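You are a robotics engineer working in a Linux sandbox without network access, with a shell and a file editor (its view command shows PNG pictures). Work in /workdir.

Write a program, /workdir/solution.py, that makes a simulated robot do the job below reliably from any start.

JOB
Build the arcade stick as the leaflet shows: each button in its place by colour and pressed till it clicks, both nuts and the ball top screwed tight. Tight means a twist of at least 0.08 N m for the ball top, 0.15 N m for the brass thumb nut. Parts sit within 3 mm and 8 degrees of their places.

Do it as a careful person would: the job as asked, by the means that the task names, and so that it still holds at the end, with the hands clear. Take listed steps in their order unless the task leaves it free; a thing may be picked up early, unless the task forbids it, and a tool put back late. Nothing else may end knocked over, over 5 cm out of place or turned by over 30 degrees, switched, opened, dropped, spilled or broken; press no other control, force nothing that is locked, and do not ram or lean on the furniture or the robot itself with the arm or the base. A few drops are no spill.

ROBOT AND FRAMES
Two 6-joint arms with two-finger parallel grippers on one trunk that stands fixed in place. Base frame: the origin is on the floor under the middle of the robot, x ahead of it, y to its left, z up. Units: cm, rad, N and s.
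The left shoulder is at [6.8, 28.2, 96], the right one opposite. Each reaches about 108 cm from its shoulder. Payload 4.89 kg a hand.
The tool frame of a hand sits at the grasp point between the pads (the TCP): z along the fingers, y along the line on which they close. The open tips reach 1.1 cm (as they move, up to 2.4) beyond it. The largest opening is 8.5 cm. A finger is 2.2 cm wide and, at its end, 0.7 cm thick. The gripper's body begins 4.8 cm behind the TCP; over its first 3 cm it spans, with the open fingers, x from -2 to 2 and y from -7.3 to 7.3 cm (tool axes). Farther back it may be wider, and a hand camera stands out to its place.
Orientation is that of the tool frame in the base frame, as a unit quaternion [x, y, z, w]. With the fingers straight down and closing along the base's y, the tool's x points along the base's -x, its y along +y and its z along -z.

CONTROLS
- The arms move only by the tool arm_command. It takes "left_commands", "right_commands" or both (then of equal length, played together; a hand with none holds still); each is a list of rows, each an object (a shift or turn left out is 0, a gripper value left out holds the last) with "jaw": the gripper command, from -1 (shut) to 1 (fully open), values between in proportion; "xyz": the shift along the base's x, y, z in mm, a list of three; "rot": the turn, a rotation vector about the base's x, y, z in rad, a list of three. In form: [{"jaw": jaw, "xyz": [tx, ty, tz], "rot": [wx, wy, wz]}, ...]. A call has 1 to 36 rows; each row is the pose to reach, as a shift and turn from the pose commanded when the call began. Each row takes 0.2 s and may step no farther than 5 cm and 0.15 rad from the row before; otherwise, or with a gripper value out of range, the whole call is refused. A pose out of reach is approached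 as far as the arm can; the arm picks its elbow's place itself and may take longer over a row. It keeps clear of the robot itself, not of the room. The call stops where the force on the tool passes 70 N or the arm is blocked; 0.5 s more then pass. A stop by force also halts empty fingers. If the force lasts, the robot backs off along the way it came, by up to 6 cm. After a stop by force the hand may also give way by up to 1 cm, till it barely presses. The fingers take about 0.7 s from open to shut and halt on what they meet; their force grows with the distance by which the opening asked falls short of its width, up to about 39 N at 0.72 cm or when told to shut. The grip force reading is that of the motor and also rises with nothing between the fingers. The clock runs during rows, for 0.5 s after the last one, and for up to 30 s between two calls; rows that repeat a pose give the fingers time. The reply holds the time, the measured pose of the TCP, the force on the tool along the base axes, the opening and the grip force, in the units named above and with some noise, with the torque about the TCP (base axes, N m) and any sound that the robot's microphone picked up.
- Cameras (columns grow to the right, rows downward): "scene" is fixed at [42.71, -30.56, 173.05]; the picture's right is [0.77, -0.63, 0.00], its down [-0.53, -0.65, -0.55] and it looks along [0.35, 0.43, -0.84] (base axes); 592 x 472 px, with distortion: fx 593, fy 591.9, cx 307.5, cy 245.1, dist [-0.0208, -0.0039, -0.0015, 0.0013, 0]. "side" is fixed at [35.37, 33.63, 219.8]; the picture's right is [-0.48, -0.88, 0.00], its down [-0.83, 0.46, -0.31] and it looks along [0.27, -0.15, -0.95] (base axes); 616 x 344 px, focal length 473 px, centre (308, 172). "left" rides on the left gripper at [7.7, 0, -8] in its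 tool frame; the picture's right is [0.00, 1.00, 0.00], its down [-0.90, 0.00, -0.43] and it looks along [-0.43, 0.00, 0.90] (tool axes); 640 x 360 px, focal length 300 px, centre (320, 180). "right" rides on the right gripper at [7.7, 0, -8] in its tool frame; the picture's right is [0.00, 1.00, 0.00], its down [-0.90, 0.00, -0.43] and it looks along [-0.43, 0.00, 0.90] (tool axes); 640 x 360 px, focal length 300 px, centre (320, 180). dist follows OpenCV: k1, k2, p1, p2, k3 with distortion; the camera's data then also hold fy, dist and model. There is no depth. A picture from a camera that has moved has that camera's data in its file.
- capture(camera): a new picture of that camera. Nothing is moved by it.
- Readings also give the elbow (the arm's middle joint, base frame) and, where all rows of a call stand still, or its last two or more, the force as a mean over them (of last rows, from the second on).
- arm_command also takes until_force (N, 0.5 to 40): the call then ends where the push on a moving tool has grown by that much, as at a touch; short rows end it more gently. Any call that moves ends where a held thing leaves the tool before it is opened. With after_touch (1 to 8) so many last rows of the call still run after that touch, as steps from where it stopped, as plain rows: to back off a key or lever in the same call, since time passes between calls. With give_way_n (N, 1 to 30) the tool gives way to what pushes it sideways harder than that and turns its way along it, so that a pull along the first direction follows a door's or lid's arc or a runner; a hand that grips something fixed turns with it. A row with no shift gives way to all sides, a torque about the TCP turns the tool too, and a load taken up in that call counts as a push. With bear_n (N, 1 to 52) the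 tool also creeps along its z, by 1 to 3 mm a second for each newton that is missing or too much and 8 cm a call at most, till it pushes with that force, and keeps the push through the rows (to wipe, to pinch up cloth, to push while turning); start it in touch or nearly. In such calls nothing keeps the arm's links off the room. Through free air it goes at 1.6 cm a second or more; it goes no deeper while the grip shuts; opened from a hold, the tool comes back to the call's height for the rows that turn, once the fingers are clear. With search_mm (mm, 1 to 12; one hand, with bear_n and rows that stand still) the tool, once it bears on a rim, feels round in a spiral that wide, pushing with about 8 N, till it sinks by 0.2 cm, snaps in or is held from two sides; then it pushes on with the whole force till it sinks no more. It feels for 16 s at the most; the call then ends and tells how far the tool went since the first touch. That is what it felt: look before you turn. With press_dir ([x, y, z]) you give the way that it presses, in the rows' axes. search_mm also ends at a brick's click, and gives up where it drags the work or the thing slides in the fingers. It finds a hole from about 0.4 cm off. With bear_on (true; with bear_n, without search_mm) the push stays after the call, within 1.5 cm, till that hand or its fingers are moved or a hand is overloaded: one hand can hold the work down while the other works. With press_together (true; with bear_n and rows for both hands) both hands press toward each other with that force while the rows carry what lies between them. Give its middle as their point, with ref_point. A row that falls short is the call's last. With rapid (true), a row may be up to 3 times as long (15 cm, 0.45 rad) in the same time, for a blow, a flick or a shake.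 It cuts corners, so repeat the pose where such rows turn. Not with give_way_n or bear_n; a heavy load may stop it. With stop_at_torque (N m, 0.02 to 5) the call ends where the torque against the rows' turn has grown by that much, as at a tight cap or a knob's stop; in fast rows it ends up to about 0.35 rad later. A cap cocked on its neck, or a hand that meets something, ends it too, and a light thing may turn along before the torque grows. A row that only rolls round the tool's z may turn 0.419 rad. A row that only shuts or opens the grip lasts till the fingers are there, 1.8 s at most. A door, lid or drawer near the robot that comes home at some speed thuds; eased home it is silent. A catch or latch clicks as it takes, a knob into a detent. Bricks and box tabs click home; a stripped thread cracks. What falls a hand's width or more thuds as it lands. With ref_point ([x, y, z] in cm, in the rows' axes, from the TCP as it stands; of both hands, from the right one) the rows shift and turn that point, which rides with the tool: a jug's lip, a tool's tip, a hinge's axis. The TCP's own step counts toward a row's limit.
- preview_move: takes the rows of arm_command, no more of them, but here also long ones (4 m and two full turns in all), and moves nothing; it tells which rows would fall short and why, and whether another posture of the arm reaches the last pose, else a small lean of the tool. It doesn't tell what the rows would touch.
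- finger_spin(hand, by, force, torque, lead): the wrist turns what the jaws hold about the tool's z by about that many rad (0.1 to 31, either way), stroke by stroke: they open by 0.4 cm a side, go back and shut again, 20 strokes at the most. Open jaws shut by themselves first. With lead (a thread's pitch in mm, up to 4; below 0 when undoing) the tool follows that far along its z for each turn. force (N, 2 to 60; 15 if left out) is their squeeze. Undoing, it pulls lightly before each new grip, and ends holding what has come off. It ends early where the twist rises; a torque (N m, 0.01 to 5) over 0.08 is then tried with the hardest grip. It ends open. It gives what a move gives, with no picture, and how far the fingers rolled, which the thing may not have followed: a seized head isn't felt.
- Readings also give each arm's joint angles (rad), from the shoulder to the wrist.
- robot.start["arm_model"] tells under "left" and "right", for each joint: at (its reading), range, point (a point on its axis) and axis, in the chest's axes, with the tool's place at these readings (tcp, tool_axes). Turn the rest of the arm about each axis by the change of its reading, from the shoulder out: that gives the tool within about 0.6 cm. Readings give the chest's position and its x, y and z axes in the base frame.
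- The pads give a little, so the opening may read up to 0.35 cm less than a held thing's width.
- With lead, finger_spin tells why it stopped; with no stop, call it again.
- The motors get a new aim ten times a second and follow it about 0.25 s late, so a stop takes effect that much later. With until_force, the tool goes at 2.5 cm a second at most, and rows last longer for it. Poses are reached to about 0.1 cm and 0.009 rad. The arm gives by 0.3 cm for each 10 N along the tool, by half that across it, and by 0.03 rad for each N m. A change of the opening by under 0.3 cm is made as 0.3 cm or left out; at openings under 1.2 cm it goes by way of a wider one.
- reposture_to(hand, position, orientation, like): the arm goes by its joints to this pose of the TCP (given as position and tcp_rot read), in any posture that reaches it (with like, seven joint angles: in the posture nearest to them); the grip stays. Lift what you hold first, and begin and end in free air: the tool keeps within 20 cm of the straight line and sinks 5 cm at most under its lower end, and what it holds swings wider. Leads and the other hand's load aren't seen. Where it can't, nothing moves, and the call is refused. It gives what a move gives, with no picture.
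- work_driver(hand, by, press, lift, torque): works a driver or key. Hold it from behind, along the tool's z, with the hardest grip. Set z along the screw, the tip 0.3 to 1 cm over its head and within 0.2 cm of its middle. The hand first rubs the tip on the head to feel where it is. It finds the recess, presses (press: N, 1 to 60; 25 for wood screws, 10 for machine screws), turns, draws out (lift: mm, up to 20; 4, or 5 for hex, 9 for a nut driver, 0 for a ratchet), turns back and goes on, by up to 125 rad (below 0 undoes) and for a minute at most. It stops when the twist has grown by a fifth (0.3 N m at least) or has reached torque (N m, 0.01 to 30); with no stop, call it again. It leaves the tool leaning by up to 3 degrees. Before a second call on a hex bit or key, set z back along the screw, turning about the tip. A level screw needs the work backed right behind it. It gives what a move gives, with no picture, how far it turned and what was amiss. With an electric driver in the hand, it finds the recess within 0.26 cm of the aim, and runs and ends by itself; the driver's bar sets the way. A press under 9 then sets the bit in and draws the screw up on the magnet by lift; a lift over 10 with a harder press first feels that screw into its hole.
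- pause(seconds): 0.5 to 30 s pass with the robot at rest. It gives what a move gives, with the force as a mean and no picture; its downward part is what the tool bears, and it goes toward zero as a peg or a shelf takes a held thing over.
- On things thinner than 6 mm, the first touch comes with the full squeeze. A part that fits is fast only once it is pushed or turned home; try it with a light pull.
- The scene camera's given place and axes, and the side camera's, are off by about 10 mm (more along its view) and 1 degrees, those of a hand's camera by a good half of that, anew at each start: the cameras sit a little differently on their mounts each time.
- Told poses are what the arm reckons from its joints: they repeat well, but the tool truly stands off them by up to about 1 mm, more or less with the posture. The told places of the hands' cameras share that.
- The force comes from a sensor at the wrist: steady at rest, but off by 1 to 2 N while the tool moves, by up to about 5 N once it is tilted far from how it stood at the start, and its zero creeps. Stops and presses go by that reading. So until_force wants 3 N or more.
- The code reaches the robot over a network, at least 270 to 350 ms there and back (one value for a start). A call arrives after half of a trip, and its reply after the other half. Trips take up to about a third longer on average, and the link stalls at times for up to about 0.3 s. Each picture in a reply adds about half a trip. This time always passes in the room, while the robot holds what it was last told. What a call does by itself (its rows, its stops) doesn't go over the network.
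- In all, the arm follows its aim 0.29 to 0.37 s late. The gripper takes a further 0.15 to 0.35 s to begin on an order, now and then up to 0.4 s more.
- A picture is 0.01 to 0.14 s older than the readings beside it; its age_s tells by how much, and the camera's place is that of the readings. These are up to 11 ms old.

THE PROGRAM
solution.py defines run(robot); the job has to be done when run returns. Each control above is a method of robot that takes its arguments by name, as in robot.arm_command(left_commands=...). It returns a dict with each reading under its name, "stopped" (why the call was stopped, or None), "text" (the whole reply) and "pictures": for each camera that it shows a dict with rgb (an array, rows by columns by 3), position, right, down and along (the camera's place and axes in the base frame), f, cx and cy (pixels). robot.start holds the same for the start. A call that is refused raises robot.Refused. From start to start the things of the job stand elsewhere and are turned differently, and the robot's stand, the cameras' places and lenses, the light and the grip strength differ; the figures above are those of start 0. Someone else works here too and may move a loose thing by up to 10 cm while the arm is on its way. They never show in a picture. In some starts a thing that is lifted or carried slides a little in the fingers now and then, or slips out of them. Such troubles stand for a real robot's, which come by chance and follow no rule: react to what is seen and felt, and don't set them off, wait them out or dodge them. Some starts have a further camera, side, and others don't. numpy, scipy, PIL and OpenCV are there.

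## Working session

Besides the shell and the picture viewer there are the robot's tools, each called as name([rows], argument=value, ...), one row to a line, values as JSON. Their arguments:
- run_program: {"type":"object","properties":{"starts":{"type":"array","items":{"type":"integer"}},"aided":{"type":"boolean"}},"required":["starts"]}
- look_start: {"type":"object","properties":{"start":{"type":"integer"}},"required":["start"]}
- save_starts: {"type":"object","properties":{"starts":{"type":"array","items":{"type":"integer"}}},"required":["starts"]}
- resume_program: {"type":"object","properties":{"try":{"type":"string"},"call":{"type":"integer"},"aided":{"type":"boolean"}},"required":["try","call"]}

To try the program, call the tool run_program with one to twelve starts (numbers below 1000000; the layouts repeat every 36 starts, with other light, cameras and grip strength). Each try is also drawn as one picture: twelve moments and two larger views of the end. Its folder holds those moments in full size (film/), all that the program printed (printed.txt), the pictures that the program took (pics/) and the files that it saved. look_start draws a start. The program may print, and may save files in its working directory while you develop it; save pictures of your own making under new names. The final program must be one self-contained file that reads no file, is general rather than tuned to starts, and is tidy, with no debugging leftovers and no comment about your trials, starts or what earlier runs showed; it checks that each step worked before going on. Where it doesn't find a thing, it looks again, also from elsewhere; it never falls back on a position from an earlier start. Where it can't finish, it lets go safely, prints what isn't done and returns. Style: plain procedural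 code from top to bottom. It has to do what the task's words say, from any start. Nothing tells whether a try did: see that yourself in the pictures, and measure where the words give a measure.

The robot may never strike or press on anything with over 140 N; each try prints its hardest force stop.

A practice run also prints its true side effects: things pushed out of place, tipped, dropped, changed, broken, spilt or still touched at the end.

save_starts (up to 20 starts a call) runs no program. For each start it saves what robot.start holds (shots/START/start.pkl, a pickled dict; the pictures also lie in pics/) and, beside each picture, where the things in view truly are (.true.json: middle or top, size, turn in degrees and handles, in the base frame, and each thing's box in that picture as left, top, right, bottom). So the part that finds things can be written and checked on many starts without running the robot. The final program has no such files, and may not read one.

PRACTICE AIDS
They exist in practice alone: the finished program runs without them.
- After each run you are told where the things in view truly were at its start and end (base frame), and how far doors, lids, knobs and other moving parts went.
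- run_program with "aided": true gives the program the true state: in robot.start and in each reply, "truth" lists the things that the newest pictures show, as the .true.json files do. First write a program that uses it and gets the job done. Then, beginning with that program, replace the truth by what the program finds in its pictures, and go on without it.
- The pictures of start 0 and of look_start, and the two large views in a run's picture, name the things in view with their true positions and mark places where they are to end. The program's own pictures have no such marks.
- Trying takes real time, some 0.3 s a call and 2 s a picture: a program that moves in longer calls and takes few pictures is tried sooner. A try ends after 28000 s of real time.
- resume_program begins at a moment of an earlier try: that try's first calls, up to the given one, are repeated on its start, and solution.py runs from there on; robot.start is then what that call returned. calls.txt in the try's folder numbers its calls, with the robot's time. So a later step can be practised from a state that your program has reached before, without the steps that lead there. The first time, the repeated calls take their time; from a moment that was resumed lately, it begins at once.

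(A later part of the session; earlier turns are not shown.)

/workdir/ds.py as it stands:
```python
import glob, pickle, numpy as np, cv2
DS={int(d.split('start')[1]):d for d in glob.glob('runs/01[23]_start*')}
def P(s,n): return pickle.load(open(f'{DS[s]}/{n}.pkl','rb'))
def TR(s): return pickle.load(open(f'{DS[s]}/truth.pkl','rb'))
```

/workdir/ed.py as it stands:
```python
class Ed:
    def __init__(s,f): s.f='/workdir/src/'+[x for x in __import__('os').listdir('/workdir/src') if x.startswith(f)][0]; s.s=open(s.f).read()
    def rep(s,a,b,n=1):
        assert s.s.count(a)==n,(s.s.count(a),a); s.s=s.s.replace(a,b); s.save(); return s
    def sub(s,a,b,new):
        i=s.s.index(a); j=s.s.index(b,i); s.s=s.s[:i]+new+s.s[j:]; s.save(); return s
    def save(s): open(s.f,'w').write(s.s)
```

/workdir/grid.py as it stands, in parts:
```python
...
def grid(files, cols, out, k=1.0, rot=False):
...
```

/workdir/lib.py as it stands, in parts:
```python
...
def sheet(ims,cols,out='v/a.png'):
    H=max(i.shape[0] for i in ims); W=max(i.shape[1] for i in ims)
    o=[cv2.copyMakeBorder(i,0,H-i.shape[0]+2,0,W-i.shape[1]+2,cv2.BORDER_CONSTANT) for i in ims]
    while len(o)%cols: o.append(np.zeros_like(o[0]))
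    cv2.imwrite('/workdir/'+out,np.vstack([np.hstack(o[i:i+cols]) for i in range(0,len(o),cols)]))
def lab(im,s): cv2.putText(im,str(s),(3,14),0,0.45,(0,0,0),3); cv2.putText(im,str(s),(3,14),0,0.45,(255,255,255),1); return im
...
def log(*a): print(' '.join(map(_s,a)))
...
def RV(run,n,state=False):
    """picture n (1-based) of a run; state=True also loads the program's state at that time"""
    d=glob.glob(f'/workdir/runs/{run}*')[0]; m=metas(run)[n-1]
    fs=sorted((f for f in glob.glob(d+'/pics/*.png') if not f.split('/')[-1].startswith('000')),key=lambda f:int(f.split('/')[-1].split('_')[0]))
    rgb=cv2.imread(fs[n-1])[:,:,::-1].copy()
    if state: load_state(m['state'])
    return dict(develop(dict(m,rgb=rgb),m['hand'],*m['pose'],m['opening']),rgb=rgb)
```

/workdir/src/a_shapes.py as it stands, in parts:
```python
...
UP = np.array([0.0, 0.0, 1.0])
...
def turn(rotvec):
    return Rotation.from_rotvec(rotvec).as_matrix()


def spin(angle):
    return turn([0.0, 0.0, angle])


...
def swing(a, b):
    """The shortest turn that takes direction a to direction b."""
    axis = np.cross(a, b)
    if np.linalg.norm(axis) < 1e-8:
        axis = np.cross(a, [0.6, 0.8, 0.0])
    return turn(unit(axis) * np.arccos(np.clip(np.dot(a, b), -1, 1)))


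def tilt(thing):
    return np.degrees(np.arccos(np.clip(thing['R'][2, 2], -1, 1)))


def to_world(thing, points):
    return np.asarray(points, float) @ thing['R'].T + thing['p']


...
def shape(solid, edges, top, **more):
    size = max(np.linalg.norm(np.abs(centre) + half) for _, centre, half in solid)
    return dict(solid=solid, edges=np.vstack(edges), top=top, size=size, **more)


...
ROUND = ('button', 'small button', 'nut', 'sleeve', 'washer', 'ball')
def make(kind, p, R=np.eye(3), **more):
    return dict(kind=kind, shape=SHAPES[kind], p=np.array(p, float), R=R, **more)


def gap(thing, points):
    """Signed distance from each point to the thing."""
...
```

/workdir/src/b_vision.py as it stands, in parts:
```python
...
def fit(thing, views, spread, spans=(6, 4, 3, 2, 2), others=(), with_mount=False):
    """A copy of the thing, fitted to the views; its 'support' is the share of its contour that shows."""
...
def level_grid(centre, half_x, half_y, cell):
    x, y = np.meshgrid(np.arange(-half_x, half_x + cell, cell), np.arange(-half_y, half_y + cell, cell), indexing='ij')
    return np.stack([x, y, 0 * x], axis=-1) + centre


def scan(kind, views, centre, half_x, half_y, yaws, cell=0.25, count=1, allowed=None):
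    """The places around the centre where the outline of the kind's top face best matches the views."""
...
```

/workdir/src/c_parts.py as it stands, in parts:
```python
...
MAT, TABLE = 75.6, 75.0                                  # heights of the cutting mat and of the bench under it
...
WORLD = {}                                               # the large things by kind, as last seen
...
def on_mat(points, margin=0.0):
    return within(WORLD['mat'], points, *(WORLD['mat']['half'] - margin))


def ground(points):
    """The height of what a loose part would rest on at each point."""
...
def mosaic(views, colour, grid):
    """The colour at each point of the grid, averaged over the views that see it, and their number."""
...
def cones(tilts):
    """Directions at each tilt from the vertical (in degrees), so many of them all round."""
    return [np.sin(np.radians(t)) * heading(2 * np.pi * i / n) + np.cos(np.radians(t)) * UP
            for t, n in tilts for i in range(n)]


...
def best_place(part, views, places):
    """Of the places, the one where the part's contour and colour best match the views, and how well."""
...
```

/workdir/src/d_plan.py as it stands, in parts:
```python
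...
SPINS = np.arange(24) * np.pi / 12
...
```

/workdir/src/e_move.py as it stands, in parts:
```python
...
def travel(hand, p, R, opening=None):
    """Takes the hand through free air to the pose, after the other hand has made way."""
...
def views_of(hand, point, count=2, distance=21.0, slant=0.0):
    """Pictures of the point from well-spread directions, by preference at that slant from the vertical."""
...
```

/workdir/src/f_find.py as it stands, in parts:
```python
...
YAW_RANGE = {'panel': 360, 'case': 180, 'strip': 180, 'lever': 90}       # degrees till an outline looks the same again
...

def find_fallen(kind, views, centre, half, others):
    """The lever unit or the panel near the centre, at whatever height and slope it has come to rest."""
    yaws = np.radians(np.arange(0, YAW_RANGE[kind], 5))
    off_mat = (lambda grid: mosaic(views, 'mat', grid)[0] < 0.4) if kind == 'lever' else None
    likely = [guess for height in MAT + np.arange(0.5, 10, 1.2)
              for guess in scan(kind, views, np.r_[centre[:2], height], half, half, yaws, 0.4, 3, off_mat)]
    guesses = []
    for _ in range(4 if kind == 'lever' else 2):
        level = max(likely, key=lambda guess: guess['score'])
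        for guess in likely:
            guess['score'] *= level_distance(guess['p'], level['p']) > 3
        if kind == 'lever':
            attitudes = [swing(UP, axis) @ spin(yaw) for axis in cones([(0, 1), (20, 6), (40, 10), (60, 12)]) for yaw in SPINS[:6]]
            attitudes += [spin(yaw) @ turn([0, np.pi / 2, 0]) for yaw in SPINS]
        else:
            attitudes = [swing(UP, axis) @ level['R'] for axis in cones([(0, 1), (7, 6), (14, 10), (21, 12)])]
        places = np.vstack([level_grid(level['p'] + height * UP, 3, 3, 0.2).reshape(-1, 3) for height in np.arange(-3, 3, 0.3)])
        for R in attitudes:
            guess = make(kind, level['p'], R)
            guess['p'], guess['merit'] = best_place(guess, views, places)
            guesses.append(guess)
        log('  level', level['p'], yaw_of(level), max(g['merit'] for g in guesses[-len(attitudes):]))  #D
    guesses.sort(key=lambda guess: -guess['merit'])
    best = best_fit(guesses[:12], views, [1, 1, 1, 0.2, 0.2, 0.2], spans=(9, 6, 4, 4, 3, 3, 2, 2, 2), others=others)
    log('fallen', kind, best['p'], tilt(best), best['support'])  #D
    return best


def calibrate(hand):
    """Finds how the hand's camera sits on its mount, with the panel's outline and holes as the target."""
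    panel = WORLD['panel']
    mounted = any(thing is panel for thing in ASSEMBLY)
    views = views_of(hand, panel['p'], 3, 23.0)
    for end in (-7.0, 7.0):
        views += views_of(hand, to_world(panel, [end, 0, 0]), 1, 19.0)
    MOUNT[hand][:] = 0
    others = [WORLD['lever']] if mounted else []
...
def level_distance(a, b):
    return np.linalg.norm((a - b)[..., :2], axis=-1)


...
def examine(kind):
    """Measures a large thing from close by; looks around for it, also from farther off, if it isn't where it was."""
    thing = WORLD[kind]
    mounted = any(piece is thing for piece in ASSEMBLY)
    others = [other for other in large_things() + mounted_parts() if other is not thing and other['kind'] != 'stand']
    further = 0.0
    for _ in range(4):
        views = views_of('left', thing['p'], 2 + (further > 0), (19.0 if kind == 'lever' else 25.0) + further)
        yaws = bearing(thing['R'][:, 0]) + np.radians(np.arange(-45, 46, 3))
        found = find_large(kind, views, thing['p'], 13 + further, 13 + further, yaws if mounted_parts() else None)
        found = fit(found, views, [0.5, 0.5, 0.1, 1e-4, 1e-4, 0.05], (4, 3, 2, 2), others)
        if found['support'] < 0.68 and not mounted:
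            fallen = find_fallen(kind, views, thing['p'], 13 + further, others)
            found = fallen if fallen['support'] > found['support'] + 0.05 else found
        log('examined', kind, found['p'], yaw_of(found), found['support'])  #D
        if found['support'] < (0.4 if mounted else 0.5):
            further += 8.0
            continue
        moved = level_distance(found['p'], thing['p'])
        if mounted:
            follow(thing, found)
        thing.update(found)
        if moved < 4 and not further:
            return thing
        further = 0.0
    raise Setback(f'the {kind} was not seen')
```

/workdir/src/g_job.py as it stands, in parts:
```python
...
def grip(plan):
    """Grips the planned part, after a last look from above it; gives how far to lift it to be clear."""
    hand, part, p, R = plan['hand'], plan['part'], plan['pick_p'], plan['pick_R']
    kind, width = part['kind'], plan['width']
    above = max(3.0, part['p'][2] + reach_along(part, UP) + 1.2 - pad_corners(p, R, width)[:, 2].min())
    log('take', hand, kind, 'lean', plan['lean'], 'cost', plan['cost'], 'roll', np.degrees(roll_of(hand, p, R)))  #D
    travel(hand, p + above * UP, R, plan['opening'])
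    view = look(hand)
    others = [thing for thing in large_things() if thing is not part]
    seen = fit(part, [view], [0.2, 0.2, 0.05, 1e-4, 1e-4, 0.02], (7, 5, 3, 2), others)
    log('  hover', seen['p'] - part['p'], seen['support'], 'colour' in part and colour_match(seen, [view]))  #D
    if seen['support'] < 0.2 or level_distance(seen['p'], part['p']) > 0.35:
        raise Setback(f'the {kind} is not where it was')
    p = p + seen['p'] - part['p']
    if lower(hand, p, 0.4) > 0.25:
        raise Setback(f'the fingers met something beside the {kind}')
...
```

run_program(starts=[97,0,1,3,4,5])

```text
start 97: the program ran to its end; ended at 333 s after 118 calls; force stops 0; side effects: none; picture: runs/020_start97/film.png
truly, at the start (base frame, cm): arcade stick case middle [81.4, 5.0, 78.9], turned -90.0 degrees; lever unit middle [68.0, 39.9, 79.8], turned -124.0 degrees; button panel middle [82.4, 36.0, 78.0], turned -90.0 degrees; shaft sleeve middle [59.3, 3.0, 76.2], turned 89.0 degrees; dust washer middle [63.9, 8.5, 77.9], turned -90.0 degrees; arcade button middle [91.9, -36.6, 77.1], turned 68.0 degrees; arcade button middle [74.4, -15.5, 77.1], turned -90.0 degrees; arcade button middle [90.9, -13.9, 77.1], turned 83.0 degrees; arcade button middle [76.9, -29.2, 77.1], turned -154.0 degrees; arcade button middle [70.7, -20.9, 77.1], turned 97.0 degrees; arcade button middle [81.9, -22.3, 77.1], turned -90.0 degrees; arcade button middle [80.0, -42.2, 76.8], turned 114.0 degrees; arcade button middle [91.5, -23.4, 77.1], turned -50.0 degrees; small arcade button middle [94.5, -30.9, 77.1], turned 130.0 degrees; small arcade button middle [86.1, -14.1, 77.1], turned -94.0 degrees; ball top middle [70.2, 3.3, 77.3], turned -157.0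 degrees
truly, at the end (base frame, cm): arcade stick case middle [81.4, 5.0, 78.9], turned -90.0 degrees; lever unit middle [80.8, 12.8, 80.6], turned 180.0 degrees; button panel middle [81.3, 5.0, 81.0], turned -90.0 degrees; shaft sleeve middle [59.3, 3.0, 76.2], turned 89.0 degrees; dust washer middle [63.9, 8.5, 77.9], turned -90.0 degrees; arcade button middle [91.9, -36.6, 77.1], turned 68.0 degrees; arcade button middle [74.4, -15.5, 77.1], turned -90.0 degrees; arcade button middle [90.9, -13.9, 77.1], turned 83.0 degrees; arcade button middle [76.9, -29.2, 77.1], turned -154.0 degrees; arcade button middle [70.7, -20.9, 77.1], turned 97.0 degrees; arcade button middle [81.9, -22.3, 77.1], turned -90.0 degrees; arcade button middle [80.0, -42.2, 76.8], turned 114.0 degrees; arcade button middle [91.5, -23.4, 77.1], turned -50.0 degrees; small arcade button middle [94.5, -30.9, 77.1], turned 130.0 degrees; small arcade button middle [86.1, -14.1, 77.1], turned -94.0 degrees; ball top middle [70.2, 3.3, 77.3], turned -157.0 degrees
Trouble with the lever unit: dropped for practice.
Trouble with the panel: dropped for practice.
The arcade stick is built.

start 0: the program ran to its end; ended at 395 s after 138 calls; force stops 0; side effects: none; picture: runs/020_start0/film.png
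truly, at the start (base frame, cm): arcade stick case middle [86.4, 20.0, 78.9], turned -90.0 degrees; lever unit middle [65.6, 60.1, 79.8], turned -164.0 degrees; button panel middle [87.4, 51.0, 78.0], turned -90.0 degrees; shaft sleeve middle [70.6, 32.9, 77.7], turned 31.0 degrees; dust washer middle [68.9, 23.5, 77.9], turned -90.0 degrees; arcade button middle [94.5, -17.3, 77.1], turned -135.0 degrees; arcade button middle [76.5, 0.5, 77.1], turned 100.0 degrees; arcade button middle [94.4, -0.5, 77.1], turned -90.0 degrees; arcade button middle [83.4, -12.1, 77.1], turned -88.0 degrees; arcade button middle [79.4, -7.3, 77.1], turned -90.0 degrees; arcade button middle [86.9, -7.3, 77.1], turned -90.0 degrees; arcade button middle [89.7, -28.8, 76.6], turned 17.0 degrees; arcade button middle [94.4, -7.3, 77.1], turned -90.0 degrees; small arcade button middle [100.9, -9.7, 77.1], turned 14.0 degrees; small arcade button middle [86.9, -0.5, 77.1], turned -90.0 degrees; ball top middle [68.9, 18.0, 78.3], turned -90.0 degrees
truly, at the end (base frame, cm): arcade stick case middle [86.4, 20.0, 78.9], turned -90.0 degrees; lever unit middle [85.8, 27.8, 80.6], turned 90.0 degrees; button panel middle [86.4, 20.0, 81.0], turned -90.0 degrees; shaft sleeve middle [70.6, 32.9, 77.7], turned 31.0 degrees; dust washer middle [68.9, 23.5, 77.9], turned -90.0 degrees; arcade button middle [94.5, -17.3, 77.1], turned -135.0 degrees; arcade button middle [76.5, 0.5, 77.1], turned 100.0 degrees; arcade button middle [94.4, -0.5, 77.1], turned -90.0 degrees; arcade button middle [83.4, -12.1, 77.1], turned -88.0 degrees; arcade button middle [79.4, -7.3, 77.1], turned -90.0 degrees; arcade button middle [86.9, -7.3, 77.1], turned -90.0 degrees; arcade button middle [89.7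, -28.8, 76.6], turned 17.0 degrees; arcade button middle [94.4, -7.3, 77.1], turned -90.0 degrees; small arcade button middle [100.9, -9.7, 77.1], turned 14.0 degrees; small arcade button middle [86.9, -0.5, 77.1], turned -90.0 degrees; ball top middle [68.9, 18.0, 78.3], turned -90.0 degrees
Trouble with the lever unit: dropped for practice.
Trouble with the panel: dropped for practice.
Trouble with the panel: the fingers met something beside the panel.
Trouble with the panel: the fingers met something beside the panel.
The arcade stick is built.

start 1: the program ran to its end; ended at 535 s after 114 calls; force stops 0; side effects: none; picture: runs/020_start1/film.png
truly, at the start (base frame, cm): arcade stick case middle [76.4, 25.0, 78.9], turned -90.0 degrees; lever unit middle [53.8, 60.2, 79.8], turned -6.0 degrees; button panel middle [77.4, 56.0, 78.0], turned -90.0 degrees; shaft sleeve middle [53.7, 45.9, 77.7], turned -122.0 degrees; dust washer middle [58.9, 28.5, 77.9], turned -90.0 degrees; arcade button middle [92.6, -14.7, 76.8], turned 148.0 degrees; arcade button middle [72.1, 5.6, 77.1], turned 25.0 degrees; arcade button middle [84.4, 4.5, 77.1], turned -90.0 degrees; arcade button middle [77.8, -10.5, 77.1], turned 3.0 degrees; arcade button middle [72.2, -2.6, 77.1], turned 175.0 degrees; arcade button middle [76.9, -2.3, 77.1], turned -90.0 degrees; arcade button middle [79.3, -23.9, 76.6], turned 141.0 degrees; arcade button middle [92.4, -4.5, 76.9], turned -178.0 degrees; small arcade button middle [86.3, -7.6, 77.1], turned -124.0 degrees; small arcade button middle [76.9, 4.5, 77.1], turned -90.0 degrees; ball top middle [65.7, 22.1, 77.3], turned -8.0 degrees
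truly, at the end (base frame, cm): arcade stick case middle [76.4, 25.0, 78.9], turned -90.0 degrees; lever unit middle [73.0, 43.9, 80.8], turned 90.0 degrees; button panel middle [77.4, 56.0, 78.0], turned -90.0 degrees; shaft sleeve middle [53.7, 45.9, 77.7], turned -122.0 degrees; dust washer middle [58.9, 28.5, 77.9], turned -90.0 degrees; arcade button middle [92.6, -14.7, 76.8], turned 148.0 degrees; arcade button middle [72.1, 5.6, 77.1], turned 25.0 degrees; arcade button middle [84.4, 4.5, 77.1], turned -90.0 degrees; arcade button middle [77.8, -10.5, 77.1], turned 3.0 degrees; arcade button middle [72.2, -2.6, 77.1], turned 175.0 degrees; arcade button middle [76.9, -2.3, 77.1], turned -90.0 degrees; arcade button middle [79.3, -23.9, 76.6], turned 141.0 degrees; arcade button middle [92.4, -4.5, 76.9], turned -178.0 degrees; small arcade button middle [86.3, -7.6, 77.1], turned -124.0 degrees; small arcade button middle [76.9, 4.5, 77.1], turned -90.0 degrees; ball top middle [65.7, 22.1, 77.3], turned -8.0 degrees
Trouble with the lever unit: dropped for practice.
Trouble with the lever unit: the lever can not be reached.
Trouble with the lever unit: the lever can not be reached.
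Trouble with the lever unit: the lever can not be reached.
Trouble with the lever unit: the lever can not be reached.
Not done: the lever unit; the panel

start 3: the program ran to its end; ended at 595 s after 159 calls; force stops 0; side effects: none; picture: runs/020_start3/film.png
truly, at the start (base frame, cm): arcade stick case middle [86.4, 5.0, 78.9], turned -90.0 degrees; lever unit middle [71.6, 37.6, 79.8], turned -167.0 degrees; button panel middle [87.4, 36.0, 78.0], turned -90.0 degrees; shaft sleeve middle [73.6, 23.6, 77.7], turned 153.0 degrees; dust washer middle [68.9, 8.5, 77.9], turned -90.0 degrees; arcade button middle [96.5, -39.6, 77.1], turned -1.0 degrees; arcade button middle [79.4, -15.5, 77.1], turned -90.0 degrees; arcade button middle [95.0, -12.4, 77.1], turned 161.0 degrees; arcade button middle [84.9, -27.4, 77.1], turned -102.0 degrees; arcade button middle [79.4, -22.3, 77.1], turned -90.0 degrees; arcade button middle [86.9, -22.3, 77.1], turned -90.0 degrees; arcade button middle [82.8, -36.5, 77.1], turned -70.0 degrees; arcade button middle [102.7, -21.0, 76.8], turned -47.0 degrees; small arcade button middle [98.1, -27.8, 77.1], turned -31.0 degrees; small arcade button middle [87.4, -13.1, 77.1], turned 153.0 degrees; ball top middle [68.9, 3.0, 78.3], turned -90.0 degrees
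truly, at the end (base frame, cm): arcade stick case middle [86.4, 5.0, 78.9], turned -90.0 degrees; lever unit middle [85.8, 12.8, 80.6], turned 90.0 degrees; button panel middle [86.5, 4.9, 81.0], turned -90.0 degrees; shaft sleeve middle [70.5, 23.8, 76.2], turned 85.0 degrees; dust washer middle [68.9, 8.5, 77.9], turned -90.0 degrees; arcade button middle [96.5, -39.6, 77.1], turned -1.0 degrees; arcade button middle [79.4, -15.5, 77.1], turned -90.0 degrees; arcade button middle [95.0, -12.4, 77.1], turned 161.0 degrees; arcade button middle [84.9, -27.4, 77.1], turned -102.0 degrees; arcade button middle [79.4, -22.3, 77.1], turned -90.0 degrees; arcade button middle [86.9, -22.3, 77.1], turned -90.0 degrees; arcade button middle [82.8, -36.5, 77.1], turned -70.0 degrees; arcade button middle [102.7, -21.0, 76.8], turned -47.0 degrees; small arcade button middle [98.1, -27.8, 77.1], turned -31.0 degrees; small arcade button middle [87.4, -13.1, 77.1], turned 153.0 degrees; ball top middle [68.9, 3.0, 78.3], turned -90.0 degrees
Trouble with the lever unit: the lever has left the hand.
Trouble with the lever unit: dropped for practice.
Trouble with the lever unit: the lever was not seen.
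Trouble with the panel: dropped for practice.
The arcade stick is built.

start 4: the program ran to its end; ended at 294 s after 115 calls; force stops 0; side effects: none; picture: runs/020_start4/film.png
truly, at the start (base frame, cm): arcade stick case middle [71.4, 10.0, 78.9], turned -90.0 degrees; lever unit middle [56.0, 51.8, 79.8], turned -73.0 degrees; button panel middle [72.4, 41.0, 78.0], turned -90.0 degrees; shaft sleeve middle [50.8, 7.8, 77.7], turned -94.0 degrees; dust washer middle [53.9, 13.5, 77.9], turned -90.0 degrees; arcade button middle [80.1, -38.8, 76.6], turned 13.0 degrees; arcade button middle [61.8, -9.7, 77.1], turned 86.0 degrees; arcade button middle [84.9, -5.0, 77.1], turned -92.0 degrees; arcade button middle [71.9, -24.1, 77.1], turned -90.0 degrees; arcade button middle [63.1, -19.4, 77.1], turned -81.0 degrees; arcade button middle [69.6, -17.8, 77.1], turned -116.0 degrees; arcade button middle [64.9, -31.1, 77.1], turned 177.0 degrees; arcade button middle [81.5, -16.8, 77.1], turned 20.0 degrees; small arcade button middle [84.3, -24.1, 77.1], turned 111.0 degrees; small arcade button middle [74.8, -10.5, 77.1], turned -3.0 degrees; ball top middle [60.5, 7.0, 77.3], turned -121.0 degrees
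truly, at the end (base frame, cm): arcade stick case middle [71.4, 10.0, 78.9], turned -90.0 degrees; lever unit middle [70.8, 17.8, 80.6], turned 90.0 degrees; button panel middle [71.4, 10.0, 81.0], turned -90.0 degrees; shaft sleeve middle [50.8, 7.8, 77.7], turned -94.0 degrees; dust washer middle [53.9, 13.5, 77.9], turned -90.0 degrees; arcade button middle [80.1, -38.8, 76.6], turned 13.0 degrees; arcade button middle [61.8, -9.7, 77.1], turned 86.0 degrees; arcade button middle [84.9, -5.0, 77.1], turned -92.0 degrees; arcade button middle [71.9, -24.1, 77.1], turned -90.0 degrees; arcade button middle [63.1, -19.4, 77.1], turned -81.0 degrees; arcade button middle [69.6, -17.8, 77.1], turned -116.0 degrees; arcade button middle [64.9, -31.1, 77.1], turned 177.0 degrees; arcade button middle [81.5, -16.8, 77.1], turned 20.0 degrees; small arcade button middle [84.3, -24.1, 77.1], turned 111.0 degrees; small arcade button middle [74.8, -10.5, 77.1], turned -3.0 degrees; ball top middle [60.5, 7.0, 77.3], turned -121.0 degrees
Trouble with the lever unit: dropped for practice.
Trouble with the panel: dropped for practice.
The arcade stick is built.

start 5: the program ran to its end; ended at 245 s after 110 calls; force stops 0; side effects: none; picture: runs/020_start5/film.png
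truly, at the start (base frame, cm): arcade stick case middle [76.4, 12.3, 78.9], turned -90.0 degrees; lever unit middle [54.7, 36.3, 79.8], turned -171.0 degrees; button panel middle [77.4, 43.3, 78.0], turned -90.0 degrees; shaft sleeve middle [54.4, 28.3, 77.7], turned 144.0 degrees; dust washer middle [58.9, 15.8, 77.9], turned -90.0 degrees; arcade button middle [85.3, -31.5, 77.1], turned -59.0 degrees; arcade button middle [69.5, -6.2, 77.1], turned -116.0 degrees; arcade button middle [87.8, -7.4, 77.1], turned 47.0 degrees; arcade button middle [71.6, -26.0, 77.1], turned 132.0 degrees; arcade button middle [69.4, -13.2, 77.1], turned -33.0 degrees; arcade button middle [79.0, -12.8, 77.1], turned 62.0 degrees; arcade button middle [75.7, -33.5, 77.1], turned 88.0 degrees; arcade button middle [89.7, -14.5, 77.1], turned 2.0 degrees; small arcade button middle [87.1, -23.1, 77.1], turned 66.0 degrees; small arcade button middle [79.3, -5.3, 77.1], turned 118.0 degrees; ball top middle [58.9, 10.3, 78.3], turned -90.0 degrees
truly, at the end (base frame, cm): arcade stick case middle [76.4, 12.3, 78.9], turned -90.0 degrees; lever unit middle [75.8, 20.1, 80.6], turned 90.0 degrees; button panel middle [76.5, 12.3, 81.0], turned -90.0 degrees; shaft sleeve middle [54.4, 28.3, 77.7], turned 144.0 degrees; dust washer middle [58.9, 15.8, 77.9], turned -90.0 degrees; arcade button middle [85.3, -31.5, 77.1], turned -59.0 degrees; arcade button middle [69.5, -6.2, 77.1], turned -116.0 degrees; arcade button middle [87.8, -7.4, 77.1], turned 47.0 degrees; arcade button middle [71.6, -26.0, 77.1], turned 132.0 degrees; arcade button middle [69.4, -13.2, 77.1], turned -33.0 degrees; arcade button middle [79.0, -12.8, 77.1], turned 62.0 degrees; arcade button middle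 [75.7, -33.5, 77.1], turned 88.0 degrees; arcade button middle [89.7, -14.5, 77.1], turned 2.0 degrees; small arcade button middle [87.1, -23.1, 77.1], turned 66.0 degrees; small arcade button middle [79.3, -5.3, 77.1], turned 118.0 degrees; ball top middle [58.9, 10.3, 78.3], turned -90.0 degrees
Trouble with the lever unit: dropped for practice.
Trouble with the panel: dropped for practice.
The arcade stick is built.
```

```bash
cd /workdir && for s in 1 3 0; do echo "--- $s"; grep -v -E "^spots|^  level|leaflet|^mat|^mount|^large|^False|aim miss|examined case" runs/020_start$s/log.txt | tr -d '\n' | sed 's/  \[pic \([0-9]*\) call [0-9]*\]/ p\1/g; s/==/\n==/g' | cut -c1-700 | sed -n '3,$p'; echo; done
```

```text
--- 1
== the lever unit left 18 try 0 call 27 t 60.00 real 82 p14 p15 p16 p17examined lever [53.75 60.13 78.73] 83.39 0.75take left lever lean [0. 0. 0.] cost 0.23 roll -42.61 p18  hover [-0.01  0.03 -0.03] 0.84 False  width 4.99 landing [ 0.02  0.02 -0.01]DROP lever 0.67TROUBLE dropped for practice
== the lever unit left 18 try 1 call 45 t 110.60 real 153 p19 p20 p21 p22fallen lever [75.75 32.75 77.34] 1.45 0.51examined lever [75.75 32.75 77.34] -0.43 0.51 p23 p24fallen lever [78.77 39.99 78.34] 65.76 0.53examined lever [78.77 39.99 78.34] 0.14 0.53 p25 p26fallen lever [75.73 32.78 76.46] 2.48 0.53examined lever [75.73 32.78 76.46] -0.46 0.53 p27 p28fallen lever [78.82 32.72 74.55] 89.34 0.49examined lever [75.76 32.76 76.5 ] 0.00 0.57TROUBLE the lever can not be reached
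== the lever unit left 18 try 2 call 67 t 268.50 real 740 p29 p30 p31 p32fallen lever [78.2  32.58 75.4 ] 89.99 0.57examined lever [78.2  32.58 75.4 ] 85.88 0.57TROUBLE the lever can not be reached
== the lever unit left 18 try 3 call 77 t 315.90 real 922 p33 p34 p35 p36fallen lever [75.92 32.68 77.09] 20.47 0.33examined lever [75.92 32.68 77.09] -1.88 0.33 p37 p38 p39fallen lever [75.9  32.73 77.11] 19.03 0.41examined lever [75.9  32.73 77.11] 0.58 0.41 p40 p41 p42fallen lever [75.7  32.8  76.42] 1.01 0.54examined lever [75.7  32.8  76.42] -0.09 0.54 p43 p44fallen lever [75.74 32.77 76.49] 2.28 0.52examined lever [75.72 32.77 76.44] -0.17 0.59TROUBLE the lever can not be reached
== the lever unit left 18 try 4 call 103 t 484.30 real 1317 p45 p46 p47 p48fallen lever [75.74 32.76 76.5 ] 3.09 0.54examined lever [75.72 32.76 76.46] -0.05 0.59TROUBLE the lever can not be reached

--- 3
== the lever unit left 18 try 0 call 27 t 61.40 real 91 p14 p15 p16 p17examined lever [71.58 37.49 78.75] 13.35 0.81take left lever lean [0. 0. 0.] cost 0.15 roll 5.52 p18  hover [-0.    0.   -0.02] 0.83 False  width 4.99 landing [0.07 0.02 0.03]  ! 40 (stopped in row 6 (left hand): the held thing left the tool; the commanded pose is now the measured one)TROUBLE the lever has left the hand
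== the lever unit left 18 try 1 call 41 t 100.40 real 144 p19 p20 p21 p22examined lever [71.57 37.41 78.69] 12.11 0.82take left lever lean [0. 0. 0.] cost 0.15 roll 4.35 p23  hover [ 0.01  0.03 -0.  ] 0.86 False  width 4.99 landing [-0.02  0.02 -0.  ]DROP lever 0.44TROUBLE dropped for practice
== the lever unit left 18 try 2 call 59 t 141.80 real 206 p24 p25 p26 p27fallen lever [68.62 13.19 75.79] 16.93 0.51examined lever [68.62 13.19 75.79] 0.08 0.51 p28 p29fallen lever [74.82 26.18 79.61] 39.36 0.72examined lever [74.82 26.18 79.61] -6.98 0.72 p30 p31fallen lever [74.78 26.18 79.67] 37.66 0.47examined lever [74.78 26.18 79.67] 78.48 0.47 p32 p33 p34fallen lever [74.86 26.13 79.61] 39.07 0.63examined lever [74.86 26.13 79.61] 82.86 0.63TROUBLE the lever was not seen
== the lever unit left 18 try 3 call 83 t 308.00 real 583 p35 p36 p37 p38fallen lever [75.26 26.08 79.4 ] 21.87 0.41examined lever [75.26 26.08 79.4 ] -6.86 0.41 p39 p40 p41fallen lever [74.88 26.12 79.57] 39.08 0.63examined lever [74.88 26.12 79.57] 82.84 0.63 p42 p43fallen lever [74.96 26.12 79.48] 33.56 0.54examined lever [74.96 26.12 79.48] -6.78 0.54take left lever lean [21.56 12.    0.  ] cost 0.98 roll -5.25 p44  hover [-0.03  0.03  0.02] 0.60 False  width 4.99 landing [ 0.01  0.05 -0.04] p45  in hand [-0.01 -0.01 -0.08] [-0.18 -3.42  0.02] 0.67  ADOPTED  base [0.   0.07 0.  ] 0.00 0.72  short -0.01 [ 0.03  0.03 -0.01] p46 p47placed lever [ 0.01  0.04 -0.06] 0.13 0.75
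== the panel left 17 try 0 call 116 t 471.40 real 889 p48 p49 p50 p51examined panel [87.4  35.96 78.21] -90.15 0.85take left panel lean [0. 0. 0.] cost 0.30 roll -96.30 p52  hover [ 0.03  0.03 -0.03] 0.87 False  width 0.96 landing [-0.03  0.03 -0.03]DROP panel 0.44TROUBLE dropped for practice
== the panel left 17 try 1 call 134 t 511.90 real 953 p53 p54 p55 p56fallen panel [87.35 32.36 78.91] 9.61 0.94examined panel [87.35 32.36 78.91] -90.09 0.94take left panel lean [9.61 0.   0.  ] cost 3.95 roll -96.72 p57  hover [-0.03  0.04 -0.  ] 0.90 False  width 0.96 landing [-0.04 -0.04 -0.03] p58  in hand [0.02 0.   0.04] [0.03 0.74 0.09] 0.09  SLID? [ 0.23 -0.    1.3 ] [0.94 0.09 0.03] 0.21  ADOPTED  short -0.03 [ 0.04 -0.02 -0.03] p59 p60placed panel [ 0.07 -0.08 -0.06] -0.07 0.89

--- 0
== the lever unit left 18 try 0 call 27 t 60.60 real 89 p14 p15 p16 p17examined lever [65.64 60.12 78.76] 16.05 0.83take left lever lean [0. 0. 0.] cost 0.18 roll -13.27 p18  hover [ 0.03 -0.01 -0.02] 0.86 False  width 4.99 landing [-0.04 -0.03 -0.01]DROP lever 0.78TROUBLE dropped for practice
== the lever unit left 18 try 1 call 45 t 109.90 real 163 p19 p20 p21 p22fallen lever [84.75 29.48 80.8 ] 0.33 0.71examined lever [84.75 29.48 80.8 ] 2.33 0.71take left lever lean [0.33 0.   0.  ] cost 0.33 roll -88.27 p23  hover [ 0.01  0.   -0.02] 0.78 False  width 4.99 landing [ 0.01  0.05 -0.02] p24  in hand [0.01 0.   0.02] [ 0.21 -1.38 -0.06] 0.69  base [-0.03 -0.01  0.  ] 0.07 0.68  short -0.03 [-0.    0.03 -0.03] p25 p26placed lever [ 0.01  0.04 -0.09] 89.84 0.81
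== the panel left 17 try 0 call 68 t 189.60 real 340 p27 p28 p29 p30examined panel [87.47 51.   78.24] -90.12 0.89take left panel lean [0. 0. 0.] cost 0.29 roll 72.96 p31  hover [-0.03 -0.01 -0.  ] 0.92 False  width 0.97 landing [0.04 0.02 0.  ]DROP panel 0.78TROUBLE dropped for practice
== the panel left 17 try 1 call 86 t 231.80 real 405 p32 p33 p34 p35fallen panel [86.67 23.85 84.46] 13.37 0.87examined panel [86.67 23.85 84.46] -92.14 0.87take left panel lean [13.37  0.    0.  ] cost 0.58 roll -85.30 p36  hover [-0.    0.02 -0.  ] 0.91 FalseTROUBLE the fingers met something beside the panel
== the panel left 17 try 2 call 99 t 279.70 real 487 p37 p38 p39 p40fallen panel [86.67 23.86 84.47] 13.36 0.91examined panel [86.67 23.86 84.47] -92.15 0.91take left panel lean [13.36  0.    0.  ] cost 0.58 roll -85.32 p41  hover [-0.01 -0.01 -0.01] 0.92 FalseTROUBLE the fingers met something beside the panel
== the panel left 17 try 3 call 113 t 324.70 real 567 p42 p43 p44 p45fallen panel [86.66 23.87 84.45] 13.37 0.91examined panel [86.66 23.87 84.45] -92.12 0.91take left panel lean [13.37  0.    0.  ] cost 0.58 roll -85.30 p46  hover [ 0.   -0.03  0.  ] 0.91 False  width 0.97 landing [-0.08 -0.01 -0.01] p47  in hand [-0.03  0.    0.01] [-0.01 -0.25  0.03] 0.80  ADOPTED  short -0.07 [-0.11 -0.03 -0.07] p48 p49placed panel [-0.04 -0.01 -0.04] -0.19 0.90
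```

```bash
cd /workdir && cat > t9.py <<'E'
from lib import *
ims=[]
for r,n in (('020_start1',21),('020_start1',22),('020_start3',30),('020_start3',31),('020_start3',57),('020_start3',58)):
    v=RV(r,n,True); ims.append(lab(v['rgb'][::-1,::-1,::-1].copy(),f'{r} {n}'))
sheet(ims,2)
E
python3 t9.py
```

```text
(no output)
```

View /workdir/v/a.png

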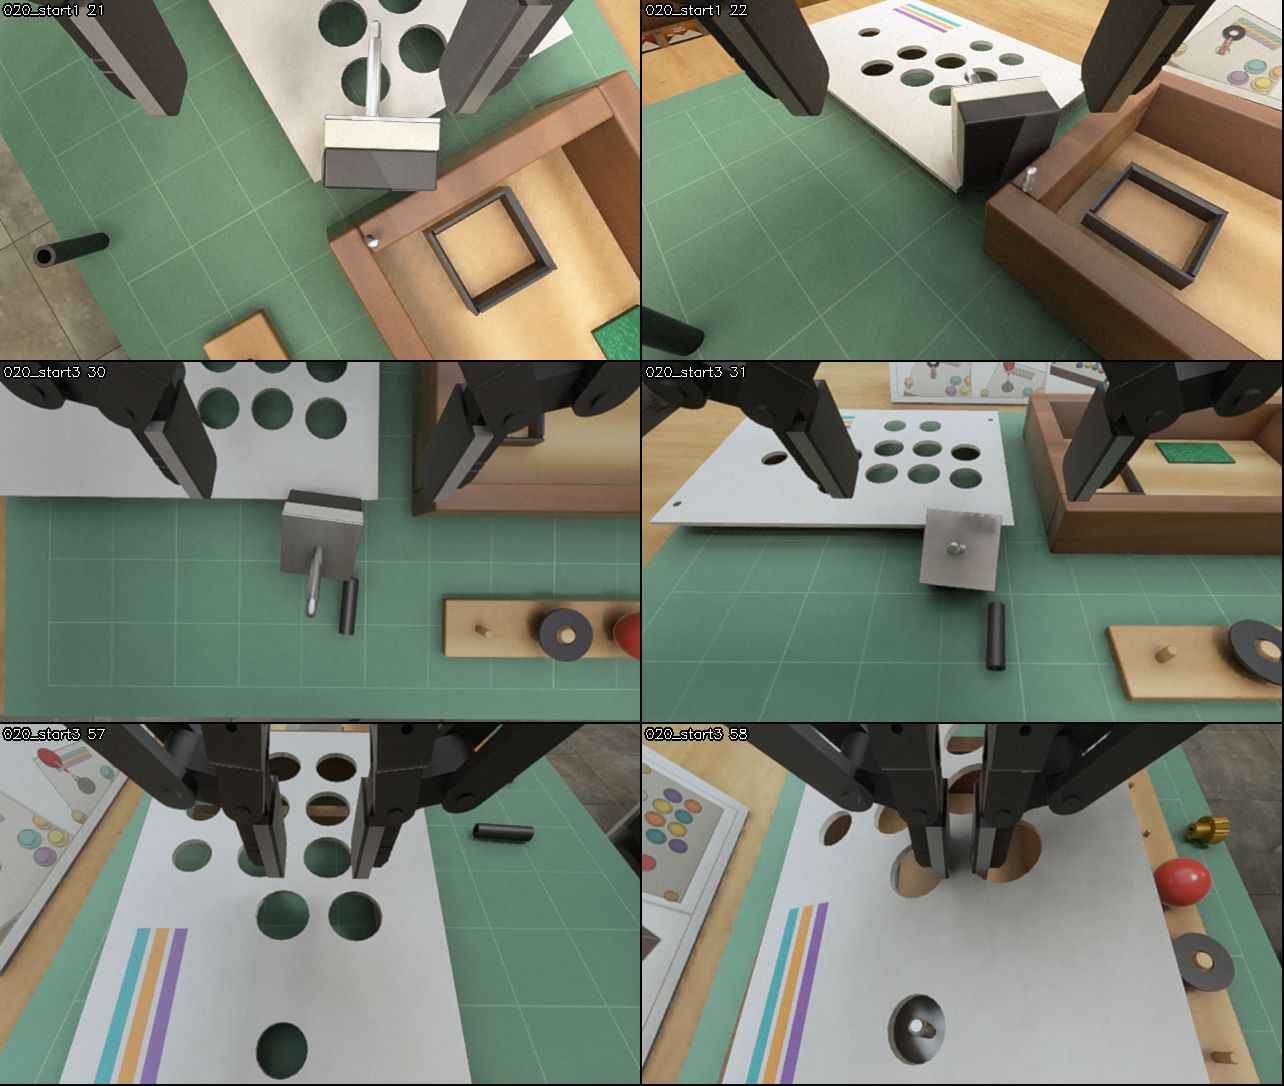

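```bash
cd /workdir && cat > e1.py <<'E'
from ed import Ed
f=Ed('f')
f.sub('''def find_fallen(''','''def calibrate''','''def unrest(thing, others):
    """How far a large thing floats over, or cuts into, the bench and the other things."""
    points = to_world(thing, thing['shape']['edges'][:, :3])
    gaps = [points[:, 2].min() - np.where(on_mat(thing['p']), MAT, TABLE)] + [gap(other, points).min() for other in others]
    gaps += [gap(thing, to_world(other, other['shape']['edges'][:, :3])).min() for other in others if 'edges' in other['shape']]
    return max(-min(gaps) - 0.3, 0.25 * (min(gaps) - (0.3 if thing['kind'] == 'lever' else 2.5)), 0)


def find_fallen(kind, views, centre, half, others):
    """The lever unit or the panel near the centre, at whatever height and slope it has come to rest."""
    def possible(grid):
        if kind == 'panel':
            return np.ones(grid.shape[:2], bool)
        return (mosaic(views, 'mat', grid)[0] < 0.4) & (grid[..., 2] > ground(grid) + 1.5)

    yaws = np.radians(np.arange(0, YAW_RANGE[kind], 5))
    likely = [guess for height in MAT + np.arange(0.5, 11, 1.2)
              for guess in scan(kind, views, np.r_[centre[:2], height], half, half, yaws, 0.4, 3, possible)]
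    fits = []
    for _ in range(6 if kind == 'lever' else 2):
        level = max(likely, key=lambda guess: guess['score'])
        for guess in likely:
            guess['score'] *= level_distance(guess['p'], level['p']) > 2.5
        if kind == 'lever':
            attitudes = [swing(UP, axis) @ spin(yaw) for axis in cones([(0, 1), (20, 6), (40, 10), (60, 12)]) for yaw in SPINS[:6]]
            attitudes += [spin(yaw) @ turn([0, slope, 0]) for yaw in SPINS for slope in np.radians([75, 90, 105])]
        else:
            attitudes = [swing(UP, axis) @ level['R'] for axis in cones([(0, 1), (7, 6), (14, 10), (21, 12)])]
        places = np.vstack([level_grid(level['p'] + height * UP, 3, 3, 0.2).reshape(-1, 3) for height in np.arange(-4, 3, 0.3)])
        guesses = [make(kind, level['p'], R) for R in attitudes]
        for guess in guesses:
            guess['p'], guess['merit'] = best_place(guess, views, places)
        for guess in sorted(guesses, key=lambda guess: 0.1 * unrest(guess, others) - guess['merit'])[:6]:
            found = fit(guess, views, [1, 1, 1, 0.2, 0.2, 0.2], (9, 6, 4, 4, 3, 3, 2, 2, 2), others)
            fits.append(dict(found, support=found['support'] - unrest(found, others)))
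        best = max(fits, key=lambda thing: thing['support'])
        log('  level', level['p'], max(g['merit'] for g in guesses), 'best', best['p'], tilt(best), best['support'])  #D
        if best['support'] > 0.6:
            break
    return best


''')
f.rep('''        if found['support'] < 0.68 and not mounted:
''','''        if found['support'] < 0.68 and not mounted:
            found['support'] -= unrest(found, others)
''')
f.rep("if found['support'] < (0.4 if mounted else 0.5):","if found['support'] < 0.42:")
f.rep('''    for _ in range(4):
        views = views_of('left', thing['p'], 2''','''    for _ in range(5):
        views = views_of('left', thing['p'], 2''')
g=Ed('g')
g.rep('''    travel(hand, p + above * UP, R, plan['opening'])
    view''','''    travel(hand, p + above * (UP if kind in ROUND else -R[:, 2]), R, plan['opening'])
    view''')
E
python3 e1.py; cat > t9.py <<'E'
from lib import *
import sys
from multiprocessing import Pool
def job(a):
    r,pair=a
    views=[RV(r,n,True) for n in pair]
    others=[WORLD['case'],WORLD['panel'],WORLD['strip'],WORLD['leaflet']]; t=time.time()
    f=find_fallen('lever',views,WORLD['lever']['p'],13,others); print(a,f['p'],round(tilt(f)),round(f['support'],2),round(time.time()-t))
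import lib; lib.log=lambda *a:None
with Pool(3) as p: p.map(job,[('020_start1',(21,22)),('020_start1',(23,24)),('020_start1',(25,26)),('020_start3',(26,27)),('020_start3',(30,31)),('020_start3',(37,38))],1)
E
nproc; OMP_NUM_THREADS=1 python3 t9.py
```

```text
2
('020_start1', (25, 26)) [72.34 43.04 80.45] 88 0.52 356
('020_start3', (30, 31)) [74.8  26.18 79.66] 37 0.47 121
('020_start1', (21, 22)) [68.39 45.67 80.97] 89 0.35 316
('020_start3', (26, 27)) [74.82 26.12 79.66] 43 0.53 167
('020_start1', (23, 24)) [79.31 41.44 82.58] 35 0.37 379
('020_start3', (37, 38)) [74.82 26.2  79.65] 38 0.46 112
```

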